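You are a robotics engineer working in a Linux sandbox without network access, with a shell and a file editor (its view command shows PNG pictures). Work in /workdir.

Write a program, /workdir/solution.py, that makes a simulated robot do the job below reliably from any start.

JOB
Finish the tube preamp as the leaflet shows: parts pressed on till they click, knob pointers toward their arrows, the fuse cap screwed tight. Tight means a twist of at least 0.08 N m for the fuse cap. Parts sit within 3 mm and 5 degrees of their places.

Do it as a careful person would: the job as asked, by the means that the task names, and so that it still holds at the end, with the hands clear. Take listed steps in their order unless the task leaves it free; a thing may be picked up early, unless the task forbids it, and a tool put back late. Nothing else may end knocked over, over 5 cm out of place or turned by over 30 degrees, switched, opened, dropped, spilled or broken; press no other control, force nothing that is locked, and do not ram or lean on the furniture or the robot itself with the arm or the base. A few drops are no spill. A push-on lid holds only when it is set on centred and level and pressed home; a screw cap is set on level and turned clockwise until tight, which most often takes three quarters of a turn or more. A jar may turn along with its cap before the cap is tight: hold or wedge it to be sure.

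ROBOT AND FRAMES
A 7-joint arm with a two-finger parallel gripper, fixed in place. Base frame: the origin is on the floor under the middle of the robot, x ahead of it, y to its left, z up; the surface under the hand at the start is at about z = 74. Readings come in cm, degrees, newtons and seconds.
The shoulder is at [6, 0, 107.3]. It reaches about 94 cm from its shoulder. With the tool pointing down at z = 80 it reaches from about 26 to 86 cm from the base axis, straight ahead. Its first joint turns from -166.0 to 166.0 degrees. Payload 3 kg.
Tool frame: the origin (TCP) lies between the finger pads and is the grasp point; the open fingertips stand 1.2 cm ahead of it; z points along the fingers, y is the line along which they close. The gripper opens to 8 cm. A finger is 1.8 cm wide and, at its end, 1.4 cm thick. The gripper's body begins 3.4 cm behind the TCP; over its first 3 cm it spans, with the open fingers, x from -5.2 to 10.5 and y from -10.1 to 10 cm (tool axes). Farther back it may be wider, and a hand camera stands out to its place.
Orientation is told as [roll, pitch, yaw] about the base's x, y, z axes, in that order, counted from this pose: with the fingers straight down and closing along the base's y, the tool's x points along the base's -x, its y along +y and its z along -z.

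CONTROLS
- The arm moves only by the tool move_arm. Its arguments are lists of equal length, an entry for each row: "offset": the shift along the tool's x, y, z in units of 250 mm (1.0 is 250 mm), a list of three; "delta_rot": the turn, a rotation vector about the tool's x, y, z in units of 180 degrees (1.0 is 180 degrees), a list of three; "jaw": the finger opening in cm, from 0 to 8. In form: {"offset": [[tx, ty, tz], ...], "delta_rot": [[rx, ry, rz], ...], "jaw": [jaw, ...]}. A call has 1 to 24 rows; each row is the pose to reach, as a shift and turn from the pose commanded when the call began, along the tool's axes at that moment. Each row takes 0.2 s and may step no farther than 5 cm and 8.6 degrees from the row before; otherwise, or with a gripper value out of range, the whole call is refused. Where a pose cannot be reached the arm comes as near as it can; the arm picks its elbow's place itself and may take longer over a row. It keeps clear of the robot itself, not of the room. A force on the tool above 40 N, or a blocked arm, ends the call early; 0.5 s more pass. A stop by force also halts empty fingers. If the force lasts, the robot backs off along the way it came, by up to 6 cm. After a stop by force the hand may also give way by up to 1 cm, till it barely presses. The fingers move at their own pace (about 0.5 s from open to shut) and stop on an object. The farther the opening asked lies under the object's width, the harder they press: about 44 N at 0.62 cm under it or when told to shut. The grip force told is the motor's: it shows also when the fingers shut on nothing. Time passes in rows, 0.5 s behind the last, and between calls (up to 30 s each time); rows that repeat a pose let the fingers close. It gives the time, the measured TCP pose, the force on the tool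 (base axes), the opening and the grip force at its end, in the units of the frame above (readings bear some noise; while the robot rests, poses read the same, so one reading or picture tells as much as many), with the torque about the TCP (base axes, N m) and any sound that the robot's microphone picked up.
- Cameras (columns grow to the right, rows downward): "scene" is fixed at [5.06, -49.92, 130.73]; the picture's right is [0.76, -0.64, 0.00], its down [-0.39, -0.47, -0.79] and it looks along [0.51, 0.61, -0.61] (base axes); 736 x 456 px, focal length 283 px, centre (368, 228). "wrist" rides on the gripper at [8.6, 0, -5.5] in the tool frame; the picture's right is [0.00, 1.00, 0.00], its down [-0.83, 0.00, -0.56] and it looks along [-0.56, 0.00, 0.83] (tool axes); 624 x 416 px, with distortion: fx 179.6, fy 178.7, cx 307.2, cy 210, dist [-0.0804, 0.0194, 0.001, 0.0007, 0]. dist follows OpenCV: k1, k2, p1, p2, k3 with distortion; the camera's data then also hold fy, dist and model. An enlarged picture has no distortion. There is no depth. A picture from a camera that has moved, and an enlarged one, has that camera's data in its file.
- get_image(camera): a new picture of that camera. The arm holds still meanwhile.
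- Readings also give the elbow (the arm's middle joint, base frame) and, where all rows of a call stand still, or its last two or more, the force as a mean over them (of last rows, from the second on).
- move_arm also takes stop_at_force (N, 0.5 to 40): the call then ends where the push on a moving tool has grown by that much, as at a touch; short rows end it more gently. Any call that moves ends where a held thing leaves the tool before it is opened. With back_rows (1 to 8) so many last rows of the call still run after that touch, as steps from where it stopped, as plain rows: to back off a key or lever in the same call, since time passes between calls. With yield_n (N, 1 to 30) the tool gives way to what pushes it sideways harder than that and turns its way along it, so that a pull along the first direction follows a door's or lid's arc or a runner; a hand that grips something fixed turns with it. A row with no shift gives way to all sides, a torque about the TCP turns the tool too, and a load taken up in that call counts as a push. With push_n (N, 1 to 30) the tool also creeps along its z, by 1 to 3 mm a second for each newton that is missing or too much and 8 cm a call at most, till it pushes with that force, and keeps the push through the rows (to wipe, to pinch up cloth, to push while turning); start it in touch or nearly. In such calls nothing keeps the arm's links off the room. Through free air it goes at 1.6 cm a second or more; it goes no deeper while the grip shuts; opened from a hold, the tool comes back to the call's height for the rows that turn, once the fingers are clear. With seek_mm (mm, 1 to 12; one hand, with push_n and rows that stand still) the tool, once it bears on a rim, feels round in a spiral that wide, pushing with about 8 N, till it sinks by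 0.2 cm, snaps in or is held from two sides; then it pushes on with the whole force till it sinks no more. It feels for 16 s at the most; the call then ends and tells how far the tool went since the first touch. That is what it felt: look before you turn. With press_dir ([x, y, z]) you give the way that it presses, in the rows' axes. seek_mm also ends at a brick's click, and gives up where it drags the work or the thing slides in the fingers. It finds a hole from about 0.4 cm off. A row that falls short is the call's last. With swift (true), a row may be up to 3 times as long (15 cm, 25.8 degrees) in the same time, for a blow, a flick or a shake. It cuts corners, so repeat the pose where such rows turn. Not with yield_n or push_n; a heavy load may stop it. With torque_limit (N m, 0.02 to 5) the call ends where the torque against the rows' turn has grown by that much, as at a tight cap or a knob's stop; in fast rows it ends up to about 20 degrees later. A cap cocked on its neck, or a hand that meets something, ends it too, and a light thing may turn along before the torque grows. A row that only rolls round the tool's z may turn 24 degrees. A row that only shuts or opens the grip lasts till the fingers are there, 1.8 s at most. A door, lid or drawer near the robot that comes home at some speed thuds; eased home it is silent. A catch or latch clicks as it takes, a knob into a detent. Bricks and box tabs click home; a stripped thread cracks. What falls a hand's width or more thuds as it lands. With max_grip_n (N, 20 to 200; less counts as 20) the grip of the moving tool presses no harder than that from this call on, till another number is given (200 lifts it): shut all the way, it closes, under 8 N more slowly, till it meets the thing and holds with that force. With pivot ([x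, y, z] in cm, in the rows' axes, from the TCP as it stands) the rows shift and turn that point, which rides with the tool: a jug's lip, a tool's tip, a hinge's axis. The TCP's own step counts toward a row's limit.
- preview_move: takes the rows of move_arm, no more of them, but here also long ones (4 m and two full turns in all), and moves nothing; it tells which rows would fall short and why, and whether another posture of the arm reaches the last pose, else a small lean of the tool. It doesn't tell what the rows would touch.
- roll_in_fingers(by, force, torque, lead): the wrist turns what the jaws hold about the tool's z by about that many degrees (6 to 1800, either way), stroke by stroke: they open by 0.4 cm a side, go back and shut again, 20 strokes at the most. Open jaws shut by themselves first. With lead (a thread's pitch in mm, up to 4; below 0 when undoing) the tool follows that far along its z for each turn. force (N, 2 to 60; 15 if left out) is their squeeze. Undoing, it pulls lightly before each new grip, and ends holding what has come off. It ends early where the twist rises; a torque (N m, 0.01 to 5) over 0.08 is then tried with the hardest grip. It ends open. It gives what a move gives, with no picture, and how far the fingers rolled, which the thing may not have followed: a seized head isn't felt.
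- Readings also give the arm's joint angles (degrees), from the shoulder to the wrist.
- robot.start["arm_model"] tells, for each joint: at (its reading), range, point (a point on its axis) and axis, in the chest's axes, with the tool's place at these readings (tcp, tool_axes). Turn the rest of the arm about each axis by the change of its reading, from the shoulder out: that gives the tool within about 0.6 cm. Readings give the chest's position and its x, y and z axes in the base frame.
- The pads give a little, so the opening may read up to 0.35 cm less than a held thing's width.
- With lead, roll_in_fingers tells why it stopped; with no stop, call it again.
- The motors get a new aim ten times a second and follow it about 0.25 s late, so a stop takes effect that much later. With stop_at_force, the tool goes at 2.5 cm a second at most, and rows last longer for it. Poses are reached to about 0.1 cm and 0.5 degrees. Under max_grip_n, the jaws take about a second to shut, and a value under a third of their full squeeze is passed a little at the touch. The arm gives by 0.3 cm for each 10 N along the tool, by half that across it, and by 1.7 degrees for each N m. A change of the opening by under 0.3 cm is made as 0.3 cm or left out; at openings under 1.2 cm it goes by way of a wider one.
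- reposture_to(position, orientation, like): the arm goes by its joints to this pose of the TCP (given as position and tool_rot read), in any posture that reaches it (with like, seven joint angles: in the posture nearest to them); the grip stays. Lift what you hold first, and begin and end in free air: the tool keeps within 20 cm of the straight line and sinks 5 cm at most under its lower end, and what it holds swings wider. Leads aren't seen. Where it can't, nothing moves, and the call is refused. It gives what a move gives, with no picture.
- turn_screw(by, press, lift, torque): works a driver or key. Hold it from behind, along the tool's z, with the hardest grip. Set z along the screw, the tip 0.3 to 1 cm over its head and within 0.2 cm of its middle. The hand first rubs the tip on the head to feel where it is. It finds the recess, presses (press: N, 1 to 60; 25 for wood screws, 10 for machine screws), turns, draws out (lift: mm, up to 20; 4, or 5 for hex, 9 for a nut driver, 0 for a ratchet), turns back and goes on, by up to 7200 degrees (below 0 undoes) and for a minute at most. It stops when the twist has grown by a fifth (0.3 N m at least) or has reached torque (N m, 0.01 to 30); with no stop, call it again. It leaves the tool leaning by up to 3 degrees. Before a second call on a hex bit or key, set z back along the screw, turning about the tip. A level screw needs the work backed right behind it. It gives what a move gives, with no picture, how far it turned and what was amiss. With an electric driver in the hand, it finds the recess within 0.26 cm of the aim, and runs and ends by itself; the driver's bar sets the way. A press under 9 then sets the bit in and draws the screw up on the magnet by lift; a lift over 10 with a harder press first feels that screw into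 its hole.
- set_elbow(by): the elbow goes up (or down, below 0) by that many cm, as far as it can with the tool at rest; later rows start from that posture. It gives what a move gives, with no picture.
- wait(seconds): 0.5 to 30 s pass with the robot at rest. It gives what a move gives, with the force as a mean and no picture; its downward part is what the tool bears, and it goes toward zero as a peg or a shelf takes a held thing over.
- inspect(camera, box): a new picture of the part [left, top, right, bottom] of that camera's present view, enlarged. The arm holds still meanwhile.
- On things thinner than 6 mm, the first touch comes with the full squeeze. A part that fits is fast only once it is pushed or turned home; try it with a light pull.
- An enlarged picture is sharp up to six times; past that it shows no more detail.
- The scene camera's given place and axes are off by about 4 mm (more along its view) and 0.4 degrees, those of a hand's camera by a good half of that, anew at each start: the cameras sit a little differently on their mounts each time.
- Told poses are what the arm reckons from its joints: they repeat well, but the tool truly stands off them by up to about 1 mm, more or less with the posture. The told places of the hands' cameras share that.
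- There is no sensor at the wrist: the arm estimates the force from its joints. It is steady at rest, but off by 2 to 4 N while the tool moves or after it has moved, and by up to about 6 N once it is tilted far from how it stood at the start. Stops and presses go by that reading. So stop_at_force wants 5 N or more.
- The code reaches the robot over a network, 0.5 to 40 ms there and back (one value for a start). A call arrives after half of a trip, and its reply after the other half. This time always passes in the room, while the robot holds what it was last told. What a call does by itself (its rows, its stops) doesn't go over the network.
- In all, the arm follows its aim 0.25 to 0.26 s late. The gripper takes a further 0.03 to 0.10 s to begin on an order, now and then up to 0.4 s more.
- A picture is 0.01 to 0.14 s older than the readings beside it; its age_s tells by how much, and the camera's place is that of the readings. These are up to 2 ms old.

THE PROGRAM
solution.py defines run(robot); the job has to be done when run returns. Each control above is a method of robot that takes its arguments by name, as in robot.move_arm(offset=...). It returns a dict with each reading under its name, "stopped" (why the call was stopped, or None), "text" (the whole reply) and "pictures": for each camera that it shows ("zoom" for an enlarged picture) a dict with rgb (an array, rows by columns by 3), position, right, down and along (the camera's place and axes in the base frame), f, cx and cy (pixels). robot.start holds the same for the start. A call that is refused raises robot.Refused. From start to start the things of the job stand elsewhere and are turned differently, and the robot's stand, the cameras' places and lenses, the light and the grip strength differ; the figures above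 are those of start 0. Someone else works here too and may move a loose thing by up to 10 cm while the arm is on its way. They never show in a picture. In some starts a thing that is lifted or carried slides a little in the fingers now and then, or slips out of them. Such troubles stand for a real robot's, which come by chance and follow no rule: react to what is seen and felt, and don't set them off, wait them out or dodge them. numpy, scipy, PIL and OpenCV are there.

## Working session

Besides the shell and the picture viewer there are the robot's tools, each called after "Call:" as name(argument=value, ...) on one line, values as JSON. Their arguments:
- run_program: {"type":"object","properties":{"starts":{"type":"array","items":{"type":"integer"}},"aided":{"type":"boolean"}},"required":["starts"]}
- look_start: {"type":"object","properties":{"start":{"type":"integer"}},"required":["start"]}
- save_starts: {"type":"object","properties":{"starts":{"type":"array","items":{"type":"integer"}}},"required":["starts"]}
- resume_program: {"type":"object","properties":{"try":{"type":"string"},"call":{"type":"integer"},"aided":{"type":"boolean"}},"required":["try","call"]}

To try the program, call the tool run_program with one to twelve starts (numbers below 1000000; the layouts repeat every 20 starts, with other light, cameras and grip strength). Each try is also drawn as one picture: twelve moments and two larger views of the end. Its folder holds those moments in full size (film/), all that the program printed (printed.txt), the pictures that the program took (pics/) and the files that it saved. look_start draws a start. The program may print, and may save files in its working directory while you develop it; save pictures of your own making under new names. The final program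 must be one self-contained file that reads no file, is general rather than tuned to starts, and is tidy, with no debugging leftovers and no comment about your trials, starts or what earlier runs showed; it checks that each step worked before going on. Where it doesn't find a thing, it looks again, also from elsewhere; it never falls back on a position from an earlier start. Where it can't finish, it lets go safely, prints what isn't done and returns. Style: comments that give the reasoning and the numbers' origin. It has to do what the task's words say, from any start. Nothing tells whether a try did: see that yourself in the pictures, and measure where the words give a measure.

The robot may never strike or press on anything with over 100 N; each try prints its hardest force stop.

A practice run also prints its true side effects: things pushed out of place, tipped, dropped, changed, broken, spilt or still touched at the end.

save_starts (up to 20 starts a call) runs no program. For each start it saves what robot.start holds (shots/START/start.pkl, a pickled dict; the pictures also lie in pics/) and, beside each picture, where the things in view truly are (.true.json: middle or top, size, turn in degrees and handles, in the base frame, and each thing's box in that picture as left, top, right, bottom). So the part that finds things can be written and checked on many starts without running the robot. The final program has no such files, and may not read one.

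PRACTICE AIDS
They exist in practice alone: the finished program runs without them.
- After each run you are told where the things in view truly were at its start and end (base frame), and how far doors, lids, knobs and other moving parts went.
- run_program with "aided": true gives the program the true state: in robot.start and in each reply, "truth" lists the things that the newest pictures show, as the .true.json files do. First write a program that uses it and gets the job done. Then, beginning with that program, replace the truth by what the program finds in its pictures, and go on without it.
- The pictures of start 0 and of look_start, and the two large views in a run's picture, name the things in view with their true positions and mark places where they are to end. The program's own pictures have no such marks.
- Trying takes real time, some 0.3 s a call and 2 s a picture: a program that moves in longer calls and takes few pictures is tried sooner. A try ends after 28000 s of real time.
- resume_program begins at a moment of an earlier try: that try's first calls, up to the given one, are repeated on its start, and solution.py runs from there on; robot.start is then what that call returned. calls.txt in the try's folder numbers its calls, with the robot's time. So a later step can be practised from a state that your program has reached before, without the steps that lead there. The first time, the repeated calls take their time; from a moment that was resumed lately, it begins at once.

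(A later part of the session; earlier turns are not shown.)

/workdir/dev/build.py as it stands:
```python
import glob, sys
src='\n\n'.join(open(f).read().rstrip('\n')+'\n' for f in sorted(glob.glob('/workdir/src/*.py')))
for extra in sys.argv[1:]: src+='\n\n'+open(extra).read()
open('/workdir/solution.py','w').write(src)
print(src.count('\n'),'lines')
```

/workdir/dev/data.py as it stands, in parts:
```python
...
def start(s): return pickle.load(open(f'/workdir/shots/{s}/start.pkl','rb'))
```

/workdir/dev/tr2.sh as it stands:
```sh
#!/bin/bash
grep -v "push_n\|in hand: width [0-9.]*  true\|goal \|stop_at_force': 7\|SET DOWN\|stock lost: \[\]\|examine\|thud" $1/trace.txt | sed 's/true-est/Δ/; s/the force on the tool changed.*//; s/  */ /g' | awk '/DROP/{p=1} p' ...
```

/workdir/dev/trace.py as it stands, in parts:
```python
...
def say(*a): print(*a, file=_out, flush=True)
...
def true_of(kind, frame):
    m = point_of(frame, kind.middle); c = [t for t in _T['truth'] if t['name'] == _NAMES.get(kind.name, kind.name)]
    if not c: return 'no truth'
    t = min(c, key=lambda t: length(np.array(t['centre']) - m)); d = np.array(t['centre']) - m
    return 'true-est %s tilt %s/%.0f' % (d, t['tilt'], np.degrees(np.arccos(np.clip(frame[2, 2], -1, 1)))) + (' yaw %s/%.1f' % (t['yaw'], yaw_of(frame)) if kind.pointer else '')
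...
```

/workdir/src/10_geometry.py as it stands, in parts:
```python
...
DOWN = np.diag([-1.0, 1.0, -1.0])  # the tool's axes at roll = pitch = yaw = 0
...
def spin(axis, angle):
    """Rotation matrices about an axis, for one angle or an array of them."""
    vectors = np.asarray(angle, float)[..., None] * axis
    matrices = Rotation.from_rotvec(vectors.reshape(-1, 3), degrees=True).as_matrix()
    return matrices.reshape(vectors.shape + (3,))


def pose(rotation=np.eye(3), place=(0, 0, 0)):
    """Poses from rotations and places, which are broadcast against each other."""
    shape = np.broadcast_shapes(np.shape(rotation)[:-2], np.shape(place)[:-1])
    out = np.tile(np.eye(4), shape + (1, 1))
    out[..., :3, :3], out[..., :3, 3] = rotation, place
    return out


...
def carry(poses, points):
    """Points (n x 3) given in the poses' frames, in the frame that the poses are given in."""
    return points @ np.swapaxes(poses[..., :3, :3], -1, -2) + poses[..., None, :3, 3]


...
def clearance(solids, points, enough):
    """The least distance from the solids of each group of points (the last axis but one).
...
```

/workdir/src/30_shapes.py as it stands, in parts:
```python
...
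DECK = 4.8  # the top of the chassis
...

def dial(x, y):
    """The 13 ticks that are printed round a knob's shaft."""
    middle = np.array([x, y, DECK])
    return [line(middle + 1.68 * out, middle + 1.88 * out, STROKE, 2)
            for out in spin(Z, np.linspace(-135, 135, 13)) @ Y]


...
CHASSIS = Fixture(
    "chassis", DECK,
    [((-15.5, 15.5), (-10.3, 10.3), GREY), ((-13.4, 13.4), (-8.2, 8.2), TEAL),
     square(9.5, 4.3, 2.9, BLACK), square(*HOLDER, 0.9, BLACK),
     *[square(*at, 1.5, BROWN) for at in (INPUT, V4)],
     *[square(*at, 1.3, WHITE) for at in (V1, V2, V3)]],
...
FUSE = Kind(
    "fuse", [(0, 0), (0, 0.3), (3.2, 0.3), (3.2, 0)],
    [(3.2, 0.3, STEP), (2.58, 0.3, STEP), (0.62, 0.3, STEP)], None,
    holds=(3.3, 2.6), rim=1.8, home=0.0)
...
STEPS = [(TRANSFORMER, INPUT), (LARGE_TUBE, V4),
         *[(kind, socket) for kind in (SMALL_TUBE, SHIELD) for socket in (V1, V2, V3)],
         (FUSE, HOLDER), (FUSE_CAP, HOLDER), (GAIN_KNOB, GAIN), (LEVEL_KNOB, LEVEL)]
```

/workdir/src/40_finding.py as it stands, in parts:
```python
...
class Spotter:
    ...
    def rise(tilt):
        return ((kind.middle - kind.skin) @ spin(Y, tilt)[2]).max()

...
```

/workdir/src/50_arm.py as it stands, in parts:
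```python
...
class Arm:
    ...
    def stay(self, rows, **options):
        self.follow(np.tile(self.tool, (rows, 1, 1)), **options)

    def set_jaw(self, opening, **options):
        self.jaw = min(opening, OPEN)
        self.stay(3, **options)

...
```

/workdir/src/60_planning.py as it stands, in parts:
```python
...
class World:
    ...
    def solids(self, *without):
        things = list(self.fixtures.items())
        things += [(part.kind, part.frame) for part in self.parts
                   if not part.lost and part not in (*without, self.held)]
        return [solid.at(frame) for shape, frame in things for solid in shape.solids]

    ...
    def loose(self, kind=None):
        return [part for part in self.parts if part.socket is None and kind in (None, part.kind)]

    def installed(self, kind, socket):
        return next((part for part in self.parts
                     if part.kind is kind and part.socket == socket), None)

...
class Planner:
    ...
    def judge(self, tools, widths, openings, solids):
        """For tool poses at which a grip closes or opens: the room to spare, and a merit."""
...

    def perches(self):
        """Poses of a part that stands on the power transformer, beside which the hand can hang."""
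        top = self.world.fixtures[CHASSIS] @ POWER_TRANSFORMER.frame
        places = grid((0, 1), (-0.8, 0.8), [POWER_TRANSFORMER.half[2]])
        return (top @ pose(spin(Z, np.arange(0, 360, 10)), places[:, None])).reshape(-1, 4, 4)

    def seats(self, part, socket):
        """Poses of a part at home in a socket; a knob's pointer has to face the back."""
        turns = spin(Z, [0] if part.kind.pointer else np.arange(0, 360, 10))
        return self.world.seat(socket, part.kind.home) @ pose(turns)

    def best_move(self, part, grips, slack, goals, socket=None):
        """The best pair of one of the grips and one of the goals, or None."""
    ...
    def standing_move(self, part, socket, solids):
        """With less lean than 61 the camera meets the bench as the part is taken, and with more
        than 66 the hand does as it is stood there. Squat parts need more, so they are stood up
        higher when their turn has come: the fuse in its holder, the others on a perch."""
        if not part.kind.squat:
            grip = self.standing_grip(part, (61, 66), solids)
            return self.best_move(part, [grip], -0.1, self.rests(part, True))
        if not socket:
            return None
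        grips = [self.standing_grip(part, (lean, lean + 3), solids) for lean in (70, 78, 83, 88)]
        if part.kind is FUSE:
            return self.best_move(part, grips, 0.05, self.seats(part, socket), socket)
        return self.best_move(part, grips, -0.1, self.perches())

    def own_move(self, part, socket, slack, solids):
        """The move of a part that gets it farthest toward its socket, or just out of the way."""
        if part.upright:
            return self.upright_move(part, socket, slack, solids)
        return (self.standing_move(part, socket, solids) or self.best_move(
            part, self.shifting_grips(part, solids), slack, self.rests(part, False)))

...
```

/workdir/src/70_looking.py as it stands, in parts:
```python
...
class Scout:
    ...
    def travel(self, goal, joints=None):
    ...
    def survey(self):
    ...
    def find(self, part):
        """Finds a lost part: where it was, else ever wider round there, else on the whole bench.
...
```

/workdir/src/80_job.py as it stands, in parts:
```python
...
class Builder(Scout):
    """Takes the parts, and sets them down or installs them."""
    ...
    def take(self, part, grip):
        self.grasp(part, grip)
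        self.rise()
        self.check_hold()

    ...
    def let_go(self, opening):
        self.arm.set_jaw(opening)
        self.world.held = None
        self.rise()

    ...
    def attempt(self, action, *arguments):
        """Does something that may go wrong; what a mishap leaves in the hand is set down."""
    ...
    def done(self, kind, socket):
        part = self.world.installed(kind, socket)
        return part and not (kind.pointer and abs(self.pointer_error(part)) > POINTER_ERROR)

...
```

View /tmp/a.png

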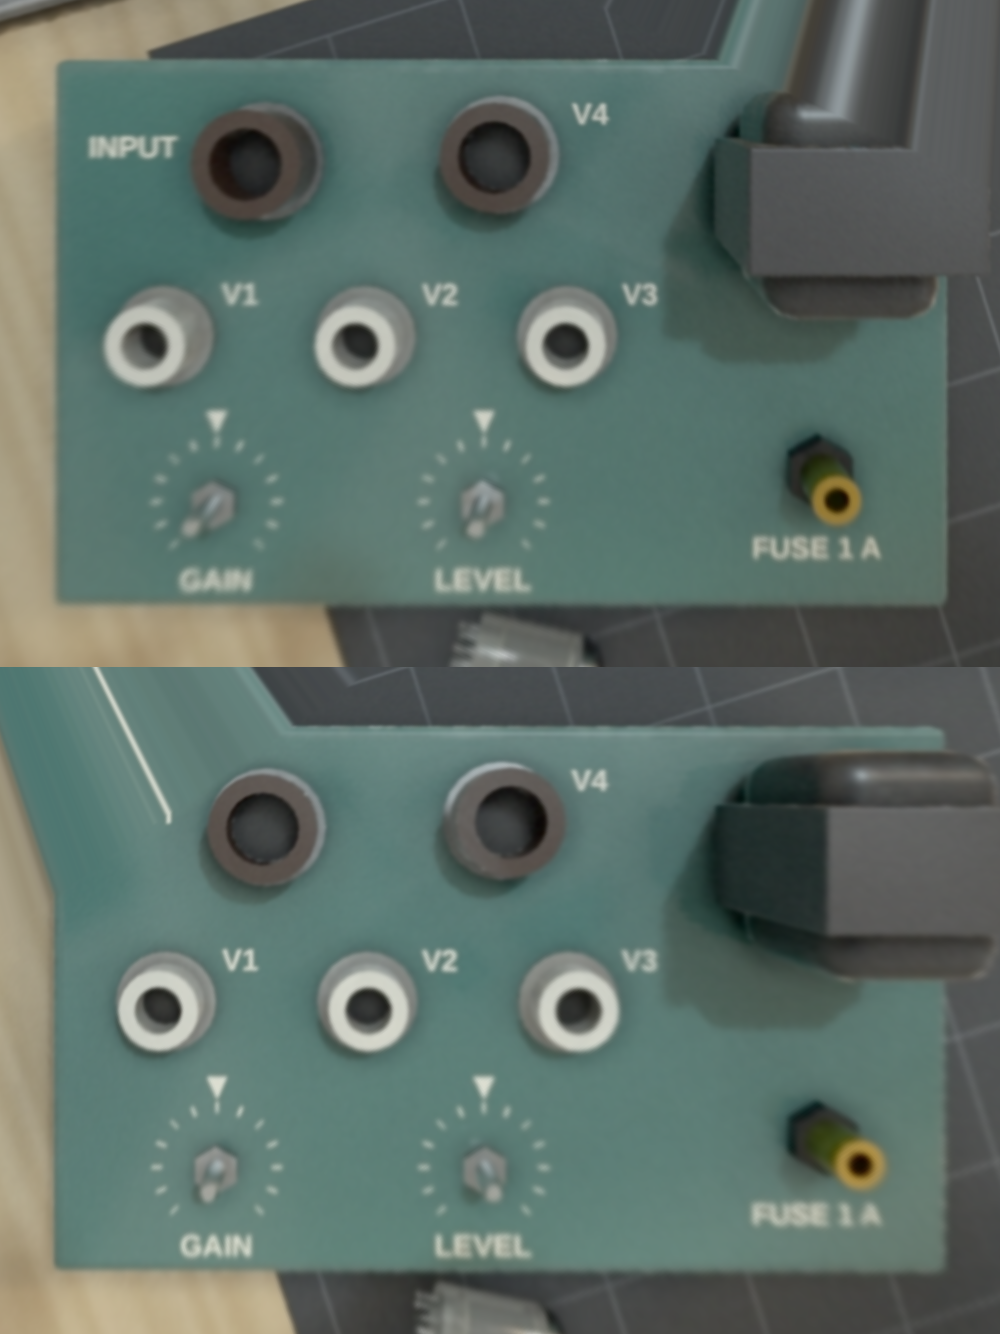

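```bash
cd /workdir; python3 - <<'EOF'
def sub(f, a, b):
    s=open(f).read(); assert s.count(a)==1, (f,a); open(f,'w').write(s.replace(a,b))
f='src/60_planning.py'
s=open(f).read(); i=s.index('    def perches('); j=s.index('    def seats(')
s=s[:i]+'''    def perches(self, part):
        """Poses of a part that stands near the chassis's edge, beyond which the hand can hang."""
        places = carry(self.world.fixtures[CHASSIS], np.array(PERCHES))
        free = clearance(self.world.solids(part), places[:, None] + 2 * Z, 2) > 1.7
        return pose(spin(Z, np.arange(0, 360, 10)), places[free, None]).reshape(-1, 4, 4)

'''+s[j:]
open(f,'w').write(s)
sub(f,'''        if part.kind is FUSE:
            return self.best_move(part, grips, 0.05, self.seats(part, socket), socket)
        return self.best_move(part, grips, -0.1, self.perches())
''','''        slack = 0.1 if part.kind is FUSE else -0.1  # the fingertips are meant to touch down for it
        return (part.kind is FUSE and self.best_move(part, grips, slack, self.seats(part, socket), socket)
                or self.best_move(part, grips, slack, self.perches(part)))
''')
sub(f,'the fuse in its holder, the others on a perch."""','on the chassis, the fuse best in its holder."""')
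sub('src/30_shapes.py','''

def dial(''','''
# Bare, level spots: three on the deck, and one on the power transformer.
PERCHES = [(-11.8, -6.5, DECK), (-11.8, 6.5, DECK), (4.5, -6.5, DECK), (10.5, 4.3, DECK + 5)]


def dial(''')
EOF
export OMP_NUM_THREADS=1; time python3 dev/test_squat.py 1 25 27 24 31 20
```

```text
1 51s fuse:STUCK  cap:stand89,seat0  cap^:lay122,stand91,seat0 knob:lay80,stand90,seat0 knob^:lay150,stand91,seat0
25 34s fuse:seat85(-0.08)  cap:lay90,stand85,seat0  cap^:lay122,stand91,seat0 knob:lay102,stand91,seat0 knob^:lay128,stand91,seat0
27 41s fuse:lay90(-0.14),stand91(-0.01),seat0  cap:lay112,stand89,seat0  cap^:lay122,stand91,seat0 knob:lay101,stand91,seat0 knob^:lay150,stand90,seat0
24 36s fuse:stand90(-0.08),seat0  cap:stand72,seat0  cap^:lay122,stand81,seat0 knob:lay90,stand90,seat0 knob^:lay128,stand91,seat0
31 31s fuse:lay90(-0.04),stand90(-0.01),seat0  cap:lay90,stand80,seat0  cap^:lay122,stand85,seat0 knob:stand72,seat0 knob^:lay150,stand86,seat0
20 42s fuse:lay90(-0.26),seat90(-0.01)  cap:stand73,seat0  cap^:lay122(-0.14),stand81,seat0 knob:lay84,stand85,seat0 knob^:lay150,stand91,seat0
real	2m9.587s
user	3m46.337s
sys	0m7.373s
```

```bash
cd /workdir; cat > dev/exp_scatter.py <<'EOF'
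# ---- development only: topples parts on purpose and practises standing them up again
def _work(self):
    arm, world = self.arm, self.world
    dice = np.random.default_rng(int(abs(arm.robot.start['position'][0] * 100 + arm.optics['f'] * 1000)))
    self.survey()
    for kind, socket in _STEPS:
        part = world.loose(kind)[0]
        try:
            if part.lost: self.find(part)
            if part.upright:
                move = self.planner.own_move(part, None, 0, world.solids(part))
                self.take(part, move.grip)
                rests = self.planner.rests(part, True); at = rests[dice.integers(len(rests))][:3, 3]
                for _ in range(30):
                    R = spin(Z, dice.uniform(0, 360)) @ spin(Y, dice.uniform(40, 60)) @ DOWN
                    T = pose(R, at + Z * (kind.height + 3.5))
                    if self.planner.judge(T[None], kind.width, 6, world.solids(part))[0][0] > 0.2: break
                self.travel(T)
                part.frame = arm.tool @ world.in_hand; arm.set_jaw(7); arm.stay(5); world.held = None; self.rise(); part.lost = True
                say('   DROP', kind.name, at)
            for _ in range(7):
                if not world.installed(kind, socket): self.attempt(self.advance, kind, socket)
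                elif not self.done(kind, socket): self.attempt(self.aim_pointer, world.installed(kind, socket))
            say('RESULT', kind.name, self.done(kind, socket) and 'DONE', part.upright, part.lost, true_of(kind, part.frame))
        except (GiveUp, Trouble) as e:
            say('RESULT', kind.name, 'gave up', e)
            if world.held: self.let_go(7)
        if _T['t'] > 2000: break
_STEPS = STEPS[8:]
Builder.work = _work
EOF
python3 dev/build.py dev/trace.py dev/exp_scatter.py
```

```text
2151 lines
```

Call:
run_program(starts=[24,27,22,30], aided=true)

```text
start 24: the program ran to its end; ended at 981 s after 619 calls; force stops 2, the hardest at 40 N; side effects: none; picture: runs/029_start24/film.png
truly, at the start (base frame, cm): preamp chassis middle [55.0, 43.3, 78.9], turned 58.0 degrees; small tube middle [44.7, 47.1, 75.1], turned -22.0 degrees; small tube middle [40.3, 76.7, 75.0], turned 51.0 degrees; small tube middle [49.7, 61.7, 75.1], turned -50.0 degrees; tube shield middle [33.0, 54.0, 77.2], turned -45.0 degrees; tube shield middle [38.0, 58.9, 77.2], turned -45.0 degrees; tube shield middle [42.9, 63.9, 77.2], turned -45.0 degrees; large tube middle [78.7, 30.1, 78.9], turned -42.0 degrees; plug-in transformer middle [73.8, 34.6, 77.9], turned -42.0 degrees; gain knob middle [68.8, 29.0, 75.5], turned -42.0 degrees; level knob middle [64.1, 23.8, 75.5], turned -42.0 degrees; fuse cap middle [73.0, 23.8, 76.1], turned -42.0 degrees
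truly, at the end (base frame, cm): preamp chassis middle [55.0, 43.3, 78.9], turned 58.0 degrees; small tube middle [44.7, 47.1, 75.1], turned -22.0 degrees; small tube middle [40.3, 76.7, 75.0], turned 51.0 degrees; small tube middle [49.7, 61.7, 75.1], turned -50.0 degrees; tube shield middle [33.0, 54.0, 77.2], turned -45.0 degrees; tube shield middle [38.0, 58.9, 77.2], turned -45.0 degrees; tube shield middle [42.9, 63.9, 77.2], turned -45.0 degrees; large tube middle [78.7, 30.1, 78.9], turned -42.0 degrees; plug-in transformer middle [73.8, 34.6, 77.9], turned -42.0 degrees; gain knob middle [54.7, 33.4, 80.0], turned 58.0 degrees; level knob middle [59.0, 40.2, 80.0], turned 59.0 degrees; fuse cap middle [63.4, 49.2, 80.9], turned -47.0 degrees; fittings tray middle [71.1, 26.9, 74.9], turned -42.0 degrees; preamp leaflet middle [74.6, 64.1, 87.3], turned -45.0 degrees; green plug middle [86.0, 39.4, 75.1], turned -45.0 degrees; green plug middle [88.8, 36.5, 75.1], turned -45.0 degrees
Trying again: the fuse cap was not as it had been seen.
Trying again: the fuse cap was not as it had been seen.
Trying again: no grip can be had on the fuse cap.
Trying again: the fuse cap was not as it had been seen.
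Not installed: transformer, large tube, small tube, small tube, small tube, shield, shield, shield

start 27: the program ran to its end; ended at 673 s after 480 calls; force stops 1, the hardest at 40 N; side effects: none; picture: runs/029_start27/film.png
truly, at the start (base frame, cm): preamp chassis middle [66.3, 17.9, 78.9], turned -1.0 degrees; fuse middle [54.4, -10.1, 76.1], turned -91.0 degrees; small tube middle [56.5, 46.5, 77.8], turned -90.0 degrees; small tube middle [75.7, 37.3, 76.0], turned 101.0 degrees; small tube middle [65.5, 57.9, 75.1], turned 101.0 degrees; tube shield middle [56.5, 39.8, 77.2], turned -90.0 degrees; tube shield middle [63.5, 39.8, 77.2], turned -90.0 degrees; tube shield middle [70.5, 39.8, 77.2], turned -90.0 degrees; large tube middle [70.4, -10.4, 78.9], turned -91.0 degrees; plug-in transformer middle [70.6, -3.8, 77.9], turned -91.0 degrees; gain knob middle [63.1, -3.7, 75.5], turned -91.0 degrees; level knob middle [56.1, -3.6, 75.5], turned -91.0 degrees; fuse cap middle [61.9, -10.3, 76.1], turned -91.0 degrees; tube tray middle [64.0, 43.0, 74.9], turned -90.0 degrees
truly, at the end (base frame, cm): preamp chassis middle [66.3, 17.9, 78.9], turned -1.0 degrees; fuse middle [44.4, 23.0, 74.3], turned 117.0 degrees; small tube middle [56.5, 46.5, 77.8], turned -90.0 degrees; small tube middle [75.7, 37.3, 76.0], turned 101.0 degrees; small tube middle [65.5, 57.9, 75.1], turned 101.0 degrees; tube shield middle [56.5, 39.8, 77.2], turned -90.0 degrees; tube shield middle [63.5, 39.8, 77.2], turned -90.0 degrees; tube shield middle [70.5, 39.8, 77.2], turned -90.0 degrees; large tube middle [70.4, -10.4, 78.9], turned -91.0 degrees; plug-in transformer middle [70.6, -3.8, 77.9], turned -91.0 degrees; gain knob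 middle [57.5, -8.0, 75.5], turned -87.0 degrees; level knob middle [56.1, -3.6, 75.5], turned -91.0 degrees; fuse cap middle [54.5, 11.5, 80.4], turned -161.0 degrees; fittings tray middle [63.0, -6.9, 74.9], turned -91.0 degrees; green plug middle [83.6, -8.0, 75.1], turned -90.0 degrees; green plug middle [83.6, -12.0, 75.1], turned -90.0 degrees
Trying again: the fingers did not get hold of the fuse cap.
Trying again: the fingers did not get hold of the fuse cap.
Trying again: the fuse cap was not as it had been seen.
Trying again: the fingers did not get hold of the fuse cap.
Trying again: the fuse cap was not as it had been seen.
Trying again: the fingers did not get hold of the fuse cap.
Not installed: transformer, large tube, small tube, small tube, small tube, shield, shield, shield, fuse, fuse cap, gain knob, level knob

start 22: the program ran to its end; ended at 608 s after 437 calls; force stops 0; side effects: none; picture: runs/029_start22/film.png
truly, at the start (base frame, cm): preamp chassis middle [55.7, 15.6, 78.9], turned 162.0 degrees; small tube middle [59.1, 27.8, 75.1], turned -121.0 degrees; small tube middle [77.1, 44.5, 76.0], turned 2.0 degrees; small tube middle [70.2, 52.9, 75.0], turned 119.0 degrees; tube shield middle [56.5, 39.8, 77.2], turned -90.0 degrees; tube shield middle [63.5, 39.8, 77.2], turned -90.0 degrees; tube shield middle [70.5, 39.8, 77.2], turned -90.0 degrees; large tube middle [70.1, -10.5, 78.9], turned -92.0 degrees; plug-in transformer middle [70.3, -3.9, 77.9], turned -92.0 degrees; gain knob middle [62.8, -3.6, 75.5], turned -92.0 degrees; level knob middle [55.8, -3.4, 75.5], turned -92.0 degrees; fuse cap middle [61.6, -10.2, 76.1], turned -92.0 degrees; fittings tray middle [62.7, -6.8, 74.9], turned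 -92.0 degrees; orange polishing cloth middle [66.1, -38.4, 75.7], its own corners [[59.7, -32.3, 74.1], [57.1, -39.9, 74.6], [74.2, -40.6, 74.1], [70.6, -29.4, 74.1]], 26% lying open
truly, at the end (base frame, cm): preamp chassis middle [55.7, 15.6, 78.9], turned 162.0 degrees; fuse middle [47.9, 22.3, 80.4], turned 96.0 degrees; small tube middle [59.1, 27.8, 75.1], turned -121.0 degrees; small tube middle [77.1, 44.5, 76.0], turned 2.0 degrees; small tube middle [70.2, 52.9, 75.0], turned 119.0 degrees; tube shield middle [56.5, 39.8, 77.2], turned -90.0 degrees; tube shield middle [63.5, 39.8, 77.2], turned -90.0 degrees; tube shield middle [70.5, 39.8, 77.2], turned -90.0 degrees; large tube middle [70.1, -10.5, 78.9], turned -92.0 degrees; plug-in transformer middle [70.3, -3.9, 77.9], turned -92.0 degrees; gain knob middle [65.3, 17.8, 80.0], turned 163.0 degrees; level knob middle [57.7, 20.2, 80.0], turned 163.0 degrees; fuse cap middle [66.3, -7.2, 76.1], turned -92.0 degrees; tube tray middle [64.0, 43.0, 74.9], turned -90.0 degrees; fittings tray middle [62.7, -6.8, 74.9], turned -92.0 degrees; preamp leaflet middle [91.6, 17.2, 87.3], turned -90.0 degrees
Not installed: transformer, large tube, small tube, small tube, small tube, shield, shield, shield, fuse cap

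start 30: the program ran to its end; ended at 1553 s after 1152 calls; force stops 1, the hardest at 40 N; side effects: none; picture: runs/029_start30/film.png
truly, at the start (base frame, cm): preamp chassis middle [61.6, 17.8, 78.9], turned 114.0 degrees; small tube middle [57.5, 49.0, 76.1], turned -59.0 degrees; small tube middle [79.5, 47.1, 75.5], turned 170.0 degrees; small tube middle [50.7, 42.1, 75.1], turned -41.0 degrees; tube shield middle [61.5, 39.8, 77.2], turned -90.0 degrees; tube shield middle [68.5, 39.8, 77.2], turned -90.0 degrees; tube shield middle [75.5, 39.8, 77.2], turned -90.0 degrees; large tube middle [76.5, -10.4, 78.9], turned -90.0 degrees; plug-in transformer middle [76.5, -3.8, 77.9], turned -90.0 degrees; gain knob middle [69.0, -3.8, 75.5], turned -90.0 degrees; level knob middle [62.0, -3.8, 75.5], turned -90.0 degrees; fuse cap middle [68.0, -10.4, 76.1], turned -90.0 degrees; tube tray middle [69.0, 43.0, 74.9], turned -90.0 degrees
truly, at the end (base frame, cm): preamp chassis middle [61.2, 17.8, 78.9], turned 117.0 degrees; fuse middle [60.5, 28.0, 80.4], turned -30.0 degrees; small tube middle [57.5, 49.0, 76.1], turned -59.0 degrees; small tube middle [79.5, 47.1, 75.5], turned 170.0 degrees; small tube middle [50.7, 42.1, 75.1], turned -41.0 degrees; tube shield middle [61.5, 39.8, 77.2], turned -90.0 degrees; tube shield middle [68.5, 39.8, 77.2], turned -90.0 degrees; tube shield middle [75.5, 39.8, 77.2], turned -90.0 degrees; large tube middle [76.5, -10.4, 78.9], turned -90.0 degrees; plug-in transformer middle [76.5, -3.8, 77.9], turned -90.0 degrees; gain knob middle [69.5, 12.4, 80.0], turned 118.0 degrees; level knob middle [65.9, 19.6, 80.0], turned 117.0 degrees; fuse cap middle [43.5, 47.9, 75.2], turned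 122.0 degrees; preamp leaflet middle [96.7, 18.0, 87.3], turned -89.0 degrees; tube tray middle [69.0, 43.0, 74.9], turned -90.0 degrees; fittings tray middle [69.0, -7.0, 74.9], turned -90.0 degrees
Trying again: the fuse cap was not as it had been seen.
Trying again: the fuse cap was not as it had been seen.
Trying again: the fingers did not get hold of the fuse cap.
Trying again: no grip can be had on the fuse cap.
Trying again: the fuse cap was not as it had been seen.
Trying again: the fuse cap slipped out of the fingers.
Trying again: the fingers did not get hold of the fuse cap.
Not installed: transformer, large tube, small tube, small tube, small tube, shield, shield, shield, fuse cap
```

```bash
cd /workdir; for r in 029_start24 029_start27 029_start22; do echo == $r; dev/tr2.sh runs/$r | grep -v "roll_in" | uniq | cut -c1-135 ; done | head -190
```

```text
== 029_start24
 DROP fuse [41.65 23.36 74. ]
 identify 0.71 2 [42.68 22.83 74.22] Δ [ 0.02 -0.03 0.08] tilt 90/91
[c130 p32 t163] TAKE fuse [42.68 22.83 74.3 ] lean 90 tilt 2 short 1.00 open 2.38 room -0.08
 refit fuse True shift [-0.02 0.02 -0.13] turn 0.9 Δ [ 0.04 -0.05 0.13] tilt 90/91
 identify 0.74 2 [54.31 29.86 80.3 ] Δ [-0.01 -0.06 0.1 ] tilt 0/1
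[c159 p35 t213] TAKE fuse [54.31 29.86 80.4 ] lean 0 tilt 0 short 0.00 open 3.00 room 0.35
 refit fuse True shift [-0.04 0.06 -0. ] turn 0.0 Δ [ 0.03 -0.12 0. ] tilt 0/0
[c168 p36 t227] INSTALL (9.5, -4)
 refit fuse True shift [ 0.15 -0.05 -0. ] turn 0.0 Δ [-0.04 -0.04 0. ] tilt 0/0
RESULT fuse DONE True False Δ [ 0.11 -0.08 0. ] tilt 0/0
[c190 p39 t259] TAKE fuse cap [72.99 23.91 76.07] lean 20 tilt 20 short 0.00 open 4.62 room 0.35
 refit fuse cap True shift [ 0.04 -0.08 -0. ] turn 0.0 Δ [-0.03 -0.04 0.03] tilt 0/0
 DROP fuse cap [43.04 16.29 74. ]
 identify 0.37 2 [42.67 18.49 76.32] Δ [ 1.53 -7.19 -1.12] tilt 90/84
 identify 0.24 3 [42.38 18.65 74.29] Δ [ 1.82 -7.35 0.91] tilt 90/93
[c219 p43 t301] scan [42.86 17.28 76.38] 14
 identify 0.60 2 [44.25 11.31 75.11] Δ [-0.05 -0.01 0.09] tilt 90/91
[c242 p48 t335] TAKE fuse cap [44.25 11.31 75.11] lean 90 tilt 7 short 0.90 open 3.83 room 0.31
 refit fuse cap True shift [-0.05 0.01 -0.01] turn 0.6 Δ [ 0. -0.02 0.1 ] tilt 90/89
 identify 0.52 2 [56.74 29.59 75.46] Δ [-2.54 0.11 4.94] tilt 0/70
[c269 p51 t377] TAKE fuse cap [56.74 29.59 75.46] lean 90 tilt 20 short 0.99 open 5.11 room -0.12
 refit fuse cap False shift [-0.04 0.15 0.1 ] turn 2.2 Δ [-2.5 -0.04 4.83] tilt 0/71
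 identify 0.53 2 [57.03 29.61 74.41] Δ [-2.83 0.09 5.99] tilt 0/90
[c284 p54 t405] TROUBLE the fuse cap was not as it had been seen
[c284 p54 t405] TAKE fuse cap [57.03 29.61 74.41] lean 90 tilt 6 short 0.89 open 4.75 room -0.17
 refit fuse cap False shift [0. 0. 0.] turn 0.0 Δ [-2.83 0.09 5.99] tilt 0/90
 . 295 {} [55.58, 27.09, 83.21] foot 0.00 F [-1.9, -0.6, 0.1] w 4.79 stopped in row 2: the force on the tool passed its limit at 40 N (
 identify 0.51 2 [56.72 29.14 75.31] Δ [-2.52 0.56 5.09] tilt 0/7
[c297 p57 t430] TROUBLE the fuse cap was not as it had been seen
[c297 p57 t430] TROUBLE no grip can be had on the fuse cap
 identify 0.52 2 [57.03 29.64 74.6 ] Δ [-2.83 0.06 5.8 ] tilt 0/83
[c306 p59 t440] TAKE fuse cap [57.03 29.64 74.6 ] lean 90 tilt 8 short 1.02 open 4.48 room -0.06
 refit fuse cap False shift [ 0.13 -0.01 -0.09] turn 2.4 Δ [-2.96 0.07 5.89] tilt 0/85
 . 318 {} [55.57, 27.05, 83.23] foot 0.00 F [-1.0, 3.3, 2.4] w 4.48 stopped in row 2: the force on the tool passed its limit at 40 N (t
 identify 0.43 2 [57.06 29.68 74.6 ] Δ [-2.86 0.02 5.8 ] tilt 0/81
 identify 0.38 3 [56.81 29.18 75.44] Δ [-2.61 0.52 4.96] tilt 0/6
[c324 p63 t475] scan [57.03 29.64 74.6 ] 14
 identify 0.56 2 [54.15 29.82 80.3 ] Δ [ 0.05 -0.12 0.1 ] tilt 0/1
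[c348 p68 t511] TROUBLE the fuse cap was not as it had been seen
[c348 p68 t511] TAKE fuse cap [54.15 29.82 80.37] lean 0 tilt 0 short 0.00 open 4.62 room 0.35
 refit fuse cap True shift [-0.03 -0. 0. ] turn 0.0 Δ [ 0.08 -0.11 0.03] tilt 0/0
[c357 p69 t524] INSTALL (9.5, -4)
RESULT fuse cap DONE True False Δ [-0.09 -0.08 6.08] tilt 0/0
[c374 p71 t618] TAKE gain knob [68.75 29.1 75.49] lean 10 tilt 10 short 0.00 open 5.30 room 0.35
 refit gain knob True shift [-0.02 -0.03 -0. ] turn 0.0 Δ [ 0.07 -0.06 0.01] tilt 0/0 yaw -42.0/-42.2
 DROP gain knob [24.73 37.57 74. ]
 identify 0.00 2 
[c400 p74 t658] scan [25.49 37.53 75.8 ] 14
 identify 0.75 2 [28.93 33.96 75.12] Δ [-0.03 -0.06 0.08] tilt 101/102 yaw -60.0/-109.7
[c421 p79 t677] TAKE gain knob [28.93 33.96 75.28] lean 78 tilt 24 short 0.70 open 4.50 room 0.35
 refit gain knob True shift [-0.01 -0. -0.17] turn 0.4 Δ [-0.02 -0.06 0.09] tilt 101/102 yaw -60.0/-175.5
 identify 0.46 2 [17.67 47.41 75.37] Δ [ 0.13 0.09 -0.17] tilt 101/112 yaw -6.0/-44.9
 identify 0.74 3 [17.74 47.47 75.14] Δ [0.06 0.03 0.06] tilt 101/101 yaw -6.0/-37.7
[c450 p83 t716] TAKE gain knob [17.74 47.47 75.28] lean 85 tilt 17 short 0.81 open 3.97 room 0.35
 refit gain knob True shift [-0.04 0.01 -0.24] turn 1.1 Δ [0.1 0.02 0.15] tilt 101/103 yaw -6.0/-121.3
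 identify 0.74 2 [54.3 30.02 79.72] Δ [-0. -0.02 0.08] tilt 0/1 yaw -77.0/179.6
[c479 p86 t767] TAKE gain knob [54.29 30.03 79.79] lean 0 tilt 0 short 0.00 open 5.30 room 0.35
 refit gain knob True shift [ 0.08 0.02 -0. ] turn 0.1 Δ [-0.07 -0.06 0.02] tilt 0/0 yaw -77.0/-77.0
[c489 p87 t787] INSTALL (-8.5, -5)
 refit gain knob True shift [-0.09 -0.03 -0. ] turn 0.4 Δ [ 0.07 -0.05 0. ] tilt 0/0 yaw 58.0/57.7
RESULT gain knob DONE True False Δ [-0.02 -0.08 0. ] tilt 0/0 yaw 58.0/57.7
[c512 p90 t823] TAKE level knob [64.09 23.91 75.5 ] lean 10 tilt 10 short 0.00 open 5.30 room 0.35
 refit level knob True shift [-0.06 -0.02 -0. ] turn 0.4 Δ [ 0.07 -0.09 0.01] tilt 0/0 yaw -42.0/-42.2
 DROP level knob [47.3 20.51 74. ]
 identify 0.00 2 
[c536 p93 t858] scan [47.14 19.94 75.8 ] 14
 identify 0.68 2 [47.5 12. 75.11] Δ [0. 0. 0.09] tilt 101/101 yaw -25.0/-36.2
[c559 p98 t889] TAKE level knob [47.5 12. 75.28] lean 90 tilt 12 short 0.72 open 3.83 room 0.34
 refit level knob True shift [-0.09 -0.1 -0.31] turn 0.9 Δ [0.09 0.1 0.23] tilt 101/101 yaw -25.0/-119.7
 identify 0.71 2 [54.23 29.99 79.72] Δ [ 0.07 -0.09 0.08] tilt 0/0 yaw -32.0/0.0
[c588 p101 t939] TAKE level knob [54.23 29.99 79.78] lean 0 tilt 0 short 0.00 open 4.30 room 0.35
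 refit level knob True shift [ 0.01 -0.06 -0. ] turn 0.1 Δ [ 0.06 -0.03 0.02] tilt 0/0 yaw -32.0/-32.2
[c597 p102 t954] INSTALL (-0.5, -5)
 refit level knob True shift [ 0.03 -0.06 -0. ] turn 0.6 Δ [ 0.03 -0.01 0. ] tilt 0/0 yaw 59.0/58.7
RESULT level knob DONE True False Δ [ 0.05 -0.07 0. ] tilt 0/0 yaw 59.0/58.7
[c619 p105 t981] END cpu 102
== 029_start27
 DROP fuse cap [41.15 11.98 74. ]
 identify 0.56 2 [41.54 9.29 75.21] Δ [-0.04 0.01 -0.01] tilt 90/88
[c143 p32 t187] TAKE fuse cap [41.54 9.29 75.11] lean 70 tilt 20 short 0.71 open 3.76 room 0.20
 refit fuse cap True shift [-0. -0.03 0.03] turn 0.5 Δ [-0.03 0.04 0.06] tilt 90/90
 identify 0.51 2 [51.59 10.45 75.18] Δ [2.81 1.05 5.22] tilt 180/105
[c170 p35 t229] TAKE fuse cap [51.59 10.45 75.18] lean 83 tilt 22 short 0.79 open 4.22 room 0.21
 refit fuse cap True shift [0.01 0.04 0.02] turn 0.4 Δ [2.8 1.02 5.19] tilt 180/105
[c180 p36 t247] TROUBLE the fingers did not get hold of the fuse cap
 identify 0.35 2 [53.77 11.01 80.54] Δ [ 0.73 0.49 -0.14] tilt 180/9
 identify 0.28 3 [54.33 11. 80.92] Δ [ 0.17 0.5 -0.52] tilt 180/172
[c194 p39 t263] scan [51.59 10.45 75.18] 14
 identify 0.21 2 [53.99 12.63 80.66] Δ [ 0.51 -1.13 -0.26] tilt 180/66
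 identify 0.39 2 [42.84 19.9 74.46] Δ [11.66 -8.4 5.94] tilt 180/90
 identify 0.27 3 [40.85 21.39 75.4 ] Δ [13.65 -9.89 5. ] tilt 180/84
 identify 0.41 2 [40.63 10.85 74.46] Δ [13.87 0.65 5.94] tilt 180/92
 identify 0.40 3 [38.34 10.84 74.3 ] Δ [16.16 0.66 6.1 ] tilt 180/92
[c240 p50 t316] TAKE fuse cap [38.34 10.84 74.3 ] lean 93 tilt 1 short 0.90 open 3.94 room -0.16
 refit fuse cap True shift [-0. 0.02 0.01] turn 1.7 Δ [16.17 0.64 6.09] tilt 180/92
 . 247 {'max_grip_n': 45} [38.18, 11.73, 75.38] foot 0.00 F [-4.73, -3.86, 13.4] w 0.36 stopped in row 1: the force on the tool passed 
[c250 p51 t335] TROUBLE the fingers did not get hold of the fuse cap
 identify 0.38 2 [38.33 13. 75.1 ] Δ [16.17 -1.5 5.3 ] tilt 180/3
 identify 0.38 3 [37.43 15.21 74.5 ] Δ [17.07 -3.71 5.9 ] tilt 180/87
[c266 p54 t361] scan [38.34 10.84 74.3 ] 14
 identify 0.50 2 [32.86 8.27 75. ] Δ [21.64 3.23 5.4 ] tilt 180/85
 identify 0.50 3 [33.32 10.44 75.29] Δ [21.18 1.06 5.11] tilt 180/7
[c292 p60 t397] TAKE fuse cap [33.32 10.44 75.58] lean 0 tilt 0 short 0.00 open 4.62 room 0.00
 refit fuse cap False shift [ 0.04 0.1 -0. ] turn 0.0 Δ [21.14 0.97 4.82] tilt 180/0
 identify 0.39 2 [33.38 10.88 75.34] Δ [21.12 0.62 5.06] tilt 180/20
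 identify 0.32 3 [33.38 12.39 74.37] Δ [21.12 -0.89 6.03] tilt 180/84
[c312 p64 t425] scan [33.32 10.44 75.58] 14
 identify 0.39 2 [46.11 8.21 74.81] Δ [8.39 3.29 5.59] tilt 180/93
 identify 0.30 3 [48.22 8.3 75.33] Δ [6.28 3.2 5.07] tilt 180/5
 identify 0.40 2 [41.08 10.33 74.47] Δ [13.42 1.17 5.93] tilt 180/94
 identify 0.34 3 [42.38 12.64 75.65] Δ [12.12 -1.14 4.75] tilt 180/90
 identify 0.31 2 [47.34 12.53 75.12] Δ [ 7.16 -1.03 5.28] tilt 180/89
 identify 0.36 3 [46.56 10.16 76.07] Δ [7.94 1.34 4.33] tilt 180/89
 identify 0.49 2 [32.82 8.31 75.48] Δ [21.68 3.19 4.92] tilt 180/85
 identify 0.51 3 [33.3 10.44 75.32] Δ [21.2 1.06 5.08] tilt 180/7
[c382 p79 t528] TROUBLE the fuse cap was not as it had been seen
[c382 p79 t528] TAKE fuse cap [33.3 10.44 75.58] lean 0 tilt 0 short 0.00 open 4.62 room 0.00
 refit fuse cap False shift [-0.18 0.13 -0. ] turn 0.0 Δ [21.38 0.93 4.82] tilt 180/0
[c392 p80 t544] TROUBLE the fingers did not get hold of the fuse cap
 identify 0.53 2 [35.47 10.43 75.37] Δ [19.03 1.07 5.03] tilt 180/6
[c401 p82 t554] TAKE fuse cap [35.47 10.43 75.58] lean 0 tilt 0 short 0.00 open 4.62 room 0.00
 refit fuse cap False shift [0.2 0.01 0. ] turn 0.0 Δ [18.83 1.06 4.82] tilt 180/0
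 identify 0.40 2 [36.06 10.37 74.71] Δ [18.44 1.13 5.69] tilt 180/92
 identify 0.40 3 [36.09 12.78 74.45] Δ [18.41 -1.28 5.95] tilt 180/90
[c418 p86 t574] scan [35.47 10.43 75.58] 14
 identify 0.45 2 [32.73 5.92 75.84] Δ [21.77 5.58 4.56] tilt 180/87
 identify 0.44 3 [32.78 8.06 74.94] Δ [21.72 3.44 5.46] tilt 180/86
[c446 p92 t614] TROUBLE the fuse cap was not as it had been seen
[c446 p92 t614] TAKE fuse cap [32.78 8.06 75.21] lean 70 tilt 16 short 0.48 open 4.22 room 0.23
 refit fuse cap True shift [ 0.14 0. -0.04] turn 1.2 Δ [21.57 3.44 5.23] tilt 180/87
[c457 p93 t634] TROUBLE the fingers did not get hold of the fuse cap
RESULT fuse cap None False True Δ [21.72 3.44 5.19] tilt 180/86
[c457 p93 t634] TAKE gain knob [63.07 -3.67 75.49] lean 10 tilt 10 short 0.00 open 5.30 room 0.35
 refit gain knob True shift [-0.02 -0.02 -0. ] turn 0.1 Δ [ 0.05 -0.01 0.01] tilt 0/0 yaw -91.0/-90.9
[c469 p94 t657] TROUBLE the fingers did not get hold of the gain knob
RESULT gain knob gave up the fingers did not get hold of the gain knob
[c469 p94 t657] TAKE level knob [56.07 -3.55 75.49] lean 20 tilt 20 short 0.00 open 4.30 room 0.35
 refit level knob True shift [-0.01 0.03 -0. ] turn 0.2 Δ [ 0.04 -0.08 0.01] tilt 0/0 yaw -91.0/-91.0
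 . 475 {'stop_at_force': 10} [56.13, -3.53, 77.6] foot 0.00 F [-0.2, -1.6, 2.0] w 4.33 stopped in row 3: 
 . 476 {'stop_at_force': 10} [56.06, -3.48, 77.53] foot 0.00 F [0.1, -2.4, -0.1] w 4.33 stopped in row 3: 
[c479 p95 t671] TROUBLE the fingers did not get hold of the level knob
RESULT level knob gave up the fingers did not get hold of the level knob
[c480 p95 t673] END cpu 97
== 029_start22
 DROP fuse [45.02 34.05 74. ]
 identify 0.69 2 [46.15 33.57 74.27] Δ [0.05 0.03 0.03] tilt 90/91
[c157 p37 t203] TAKE fuse [46.15 33.57 74.3 ] lean 90 tilt 0 short 1.00 open 2.19 room -0.01
 refit fuse True shift [-0.01 -0.02 -0.05] turn 0.6 Δ [0.06 0.05 0.05] tilt 90/91
[c167 p38 t220] INSTALL (9.5, -4)
 refit fuse True shift [-0.12 0.03 -0. ] turn 0.0 Δ [ 0.13 -0.03 0. ] tilt 180/0
RESULT fuse DONE True False Δ [ 0.01 0.01 -0. ] tilt 180/0
[c187 p41 t245] TAKE fuse cap [ 61.6 -10.17 76.07] lean 10 tilt 10 short 0.00 open 4.62 room 0.35
 refit fuse cap False shift [0.02 0.06 0. ] turn 0.0 Δ [4.68 2.92 0.03] tilt 0/0
 identify 0.00 2 
[c202 p44 t261] scan [ 61.6 -10.17 76.07] 14
 identify 0.72 2 [66.37 -7.19 76. ] Δ [-0.07 -0.01 0.1 ] tilt 0/3
[c225 p49 t290] TROUBLE the fuse cap was not as it had been seen
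RESULT fuse cap gave up the fuse cap was not as it had been seen
[c225 p49 t290] TAKE gain knob [62.81 -3.63 75.49] lean 10 tilt 10 short 0.00 open 4.30 room 0.35
 refit gain knob True shift [-0.02 0.03 -0. ] turn 0.4 Δ [ 0.02 -0. 0.01] tilt 0/0 yaw -92.0/-92.0
 DROP gain knob [37.02 34.1 74. ]
 identify 0.14 2 [38.72 36.19 76.42] Δ [ 2.48 0.61 -1.22] tilt 101/87 yaw -111.0/59.9
[c252 p52 t333] scan [37.97 33.88 75.8 ] 14
 identify 0.77 2 [41.21 36.81 75.12] Δ [-0.01 -0.01 0.08] tilt 101/102 yaw -111.0/178.5
[c274 p57 t356] TAKE gain knob [41.21 36.81 75.28] lean 90 tilt 12 short 0.90 open 3.74 room 0.27
 refit gain knob True shift [-0.05 -0.01 -0.24] turn 0.1 Δ [ 0.05 -0. 0.16] tilt 101/102 yaw -111.0/-175.7
 identify 0.69 2 [44.48 14.65 84.72] Δ [ 0.02 -0.05 0.08] tilt 0/1 yaw -47.0/0.0
[c302 p60 t398] TAKE gain knob [44.48 14.64 84.78] lean 0 tilt 0 short 0.00 open 4.30 room 0.35
 refit gain knob True shift [-0.02 0.02 -0. ] turn 0.3 Δ [ 0.04 -0.06 0.02] tilt 0/0 yaw -47.0/-47.0
[c312 p61 t415] INSTALL (-8.5, -5)
 refit gain knob True shift [ 0.05 -0.02 -0. ] turn 0.5 Δ [-0.09 0.08 0. ] tilt 0/0 yaw 163.0/162.7
RESULT gain knob DONE True False Δ [-0.04 0.06 -0. ] tilt 0/0 yaw 163.0/162.7
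[c331 p64 t442] TAKE level knob [55.82 -3.38 75.49] lean 20 tilt 20 short 0.00 open 4.30 room 0.35
 refit level knob True shift [ 0.05 -0.09 -0.01] turn 0.5 Δ [-0.07 0.07 0.02] tilt 0/0 yaw -92.0/-92.2
 DROP level knob [ 46.63 -23.96 74. ]
 identify 0.00 2 
[c357 p67 t480] scan [ 45.81 -23.84 75.8 ] 14
 identify 0.71 2 [ 50.28 -27.36 75.15] Δ [0.02 0.06 0.05] tilt 101/102 yaw -172.0/5.0
[c378 p72 t508] TAKE level knob [ 50.28 -27.36 75.28] lean 90 tilt 12 short 0.90 open 4.40 room 0.30
 refit level knob True shift [ 0.04 -0.11 -0.26] turn 0.1 Δ [-0.01 0.17 0.17] tilt 101/102 yaw -172.0/-87.2
 identify 0.70 2 [44.45 14.69 84.74] Δ [0.05 0.01 0.06] tilt 0/1 yaw 33.0/0.0
[c408 p75 t561] TAKE level knob [44.45 14.69 84.78] lean 0 tilt 0 short 0.00 open 4.30 room 0.35
 refit level knob True shift [ 0.03 0.01 -0. ] turn 0.0 Δ [ 0.02 -0.01 0.02] tilt 0/0 yaw 33.0/32.7
[c418 p76 t581] INSTALL (-0.5, -5)
 refit level knob True shift [-0. 0.02 -0. ] turn 0.5 Δ [-0.01 -0.01 0. ] tilt 0/0 yaw 163.0/162.7
RESULT level knob DONE True False Δ [-0.02 0.01 -0. ] tilt 0/0 yaw 163.0/162.7
[c437 p79 t608] END cpu 51
```

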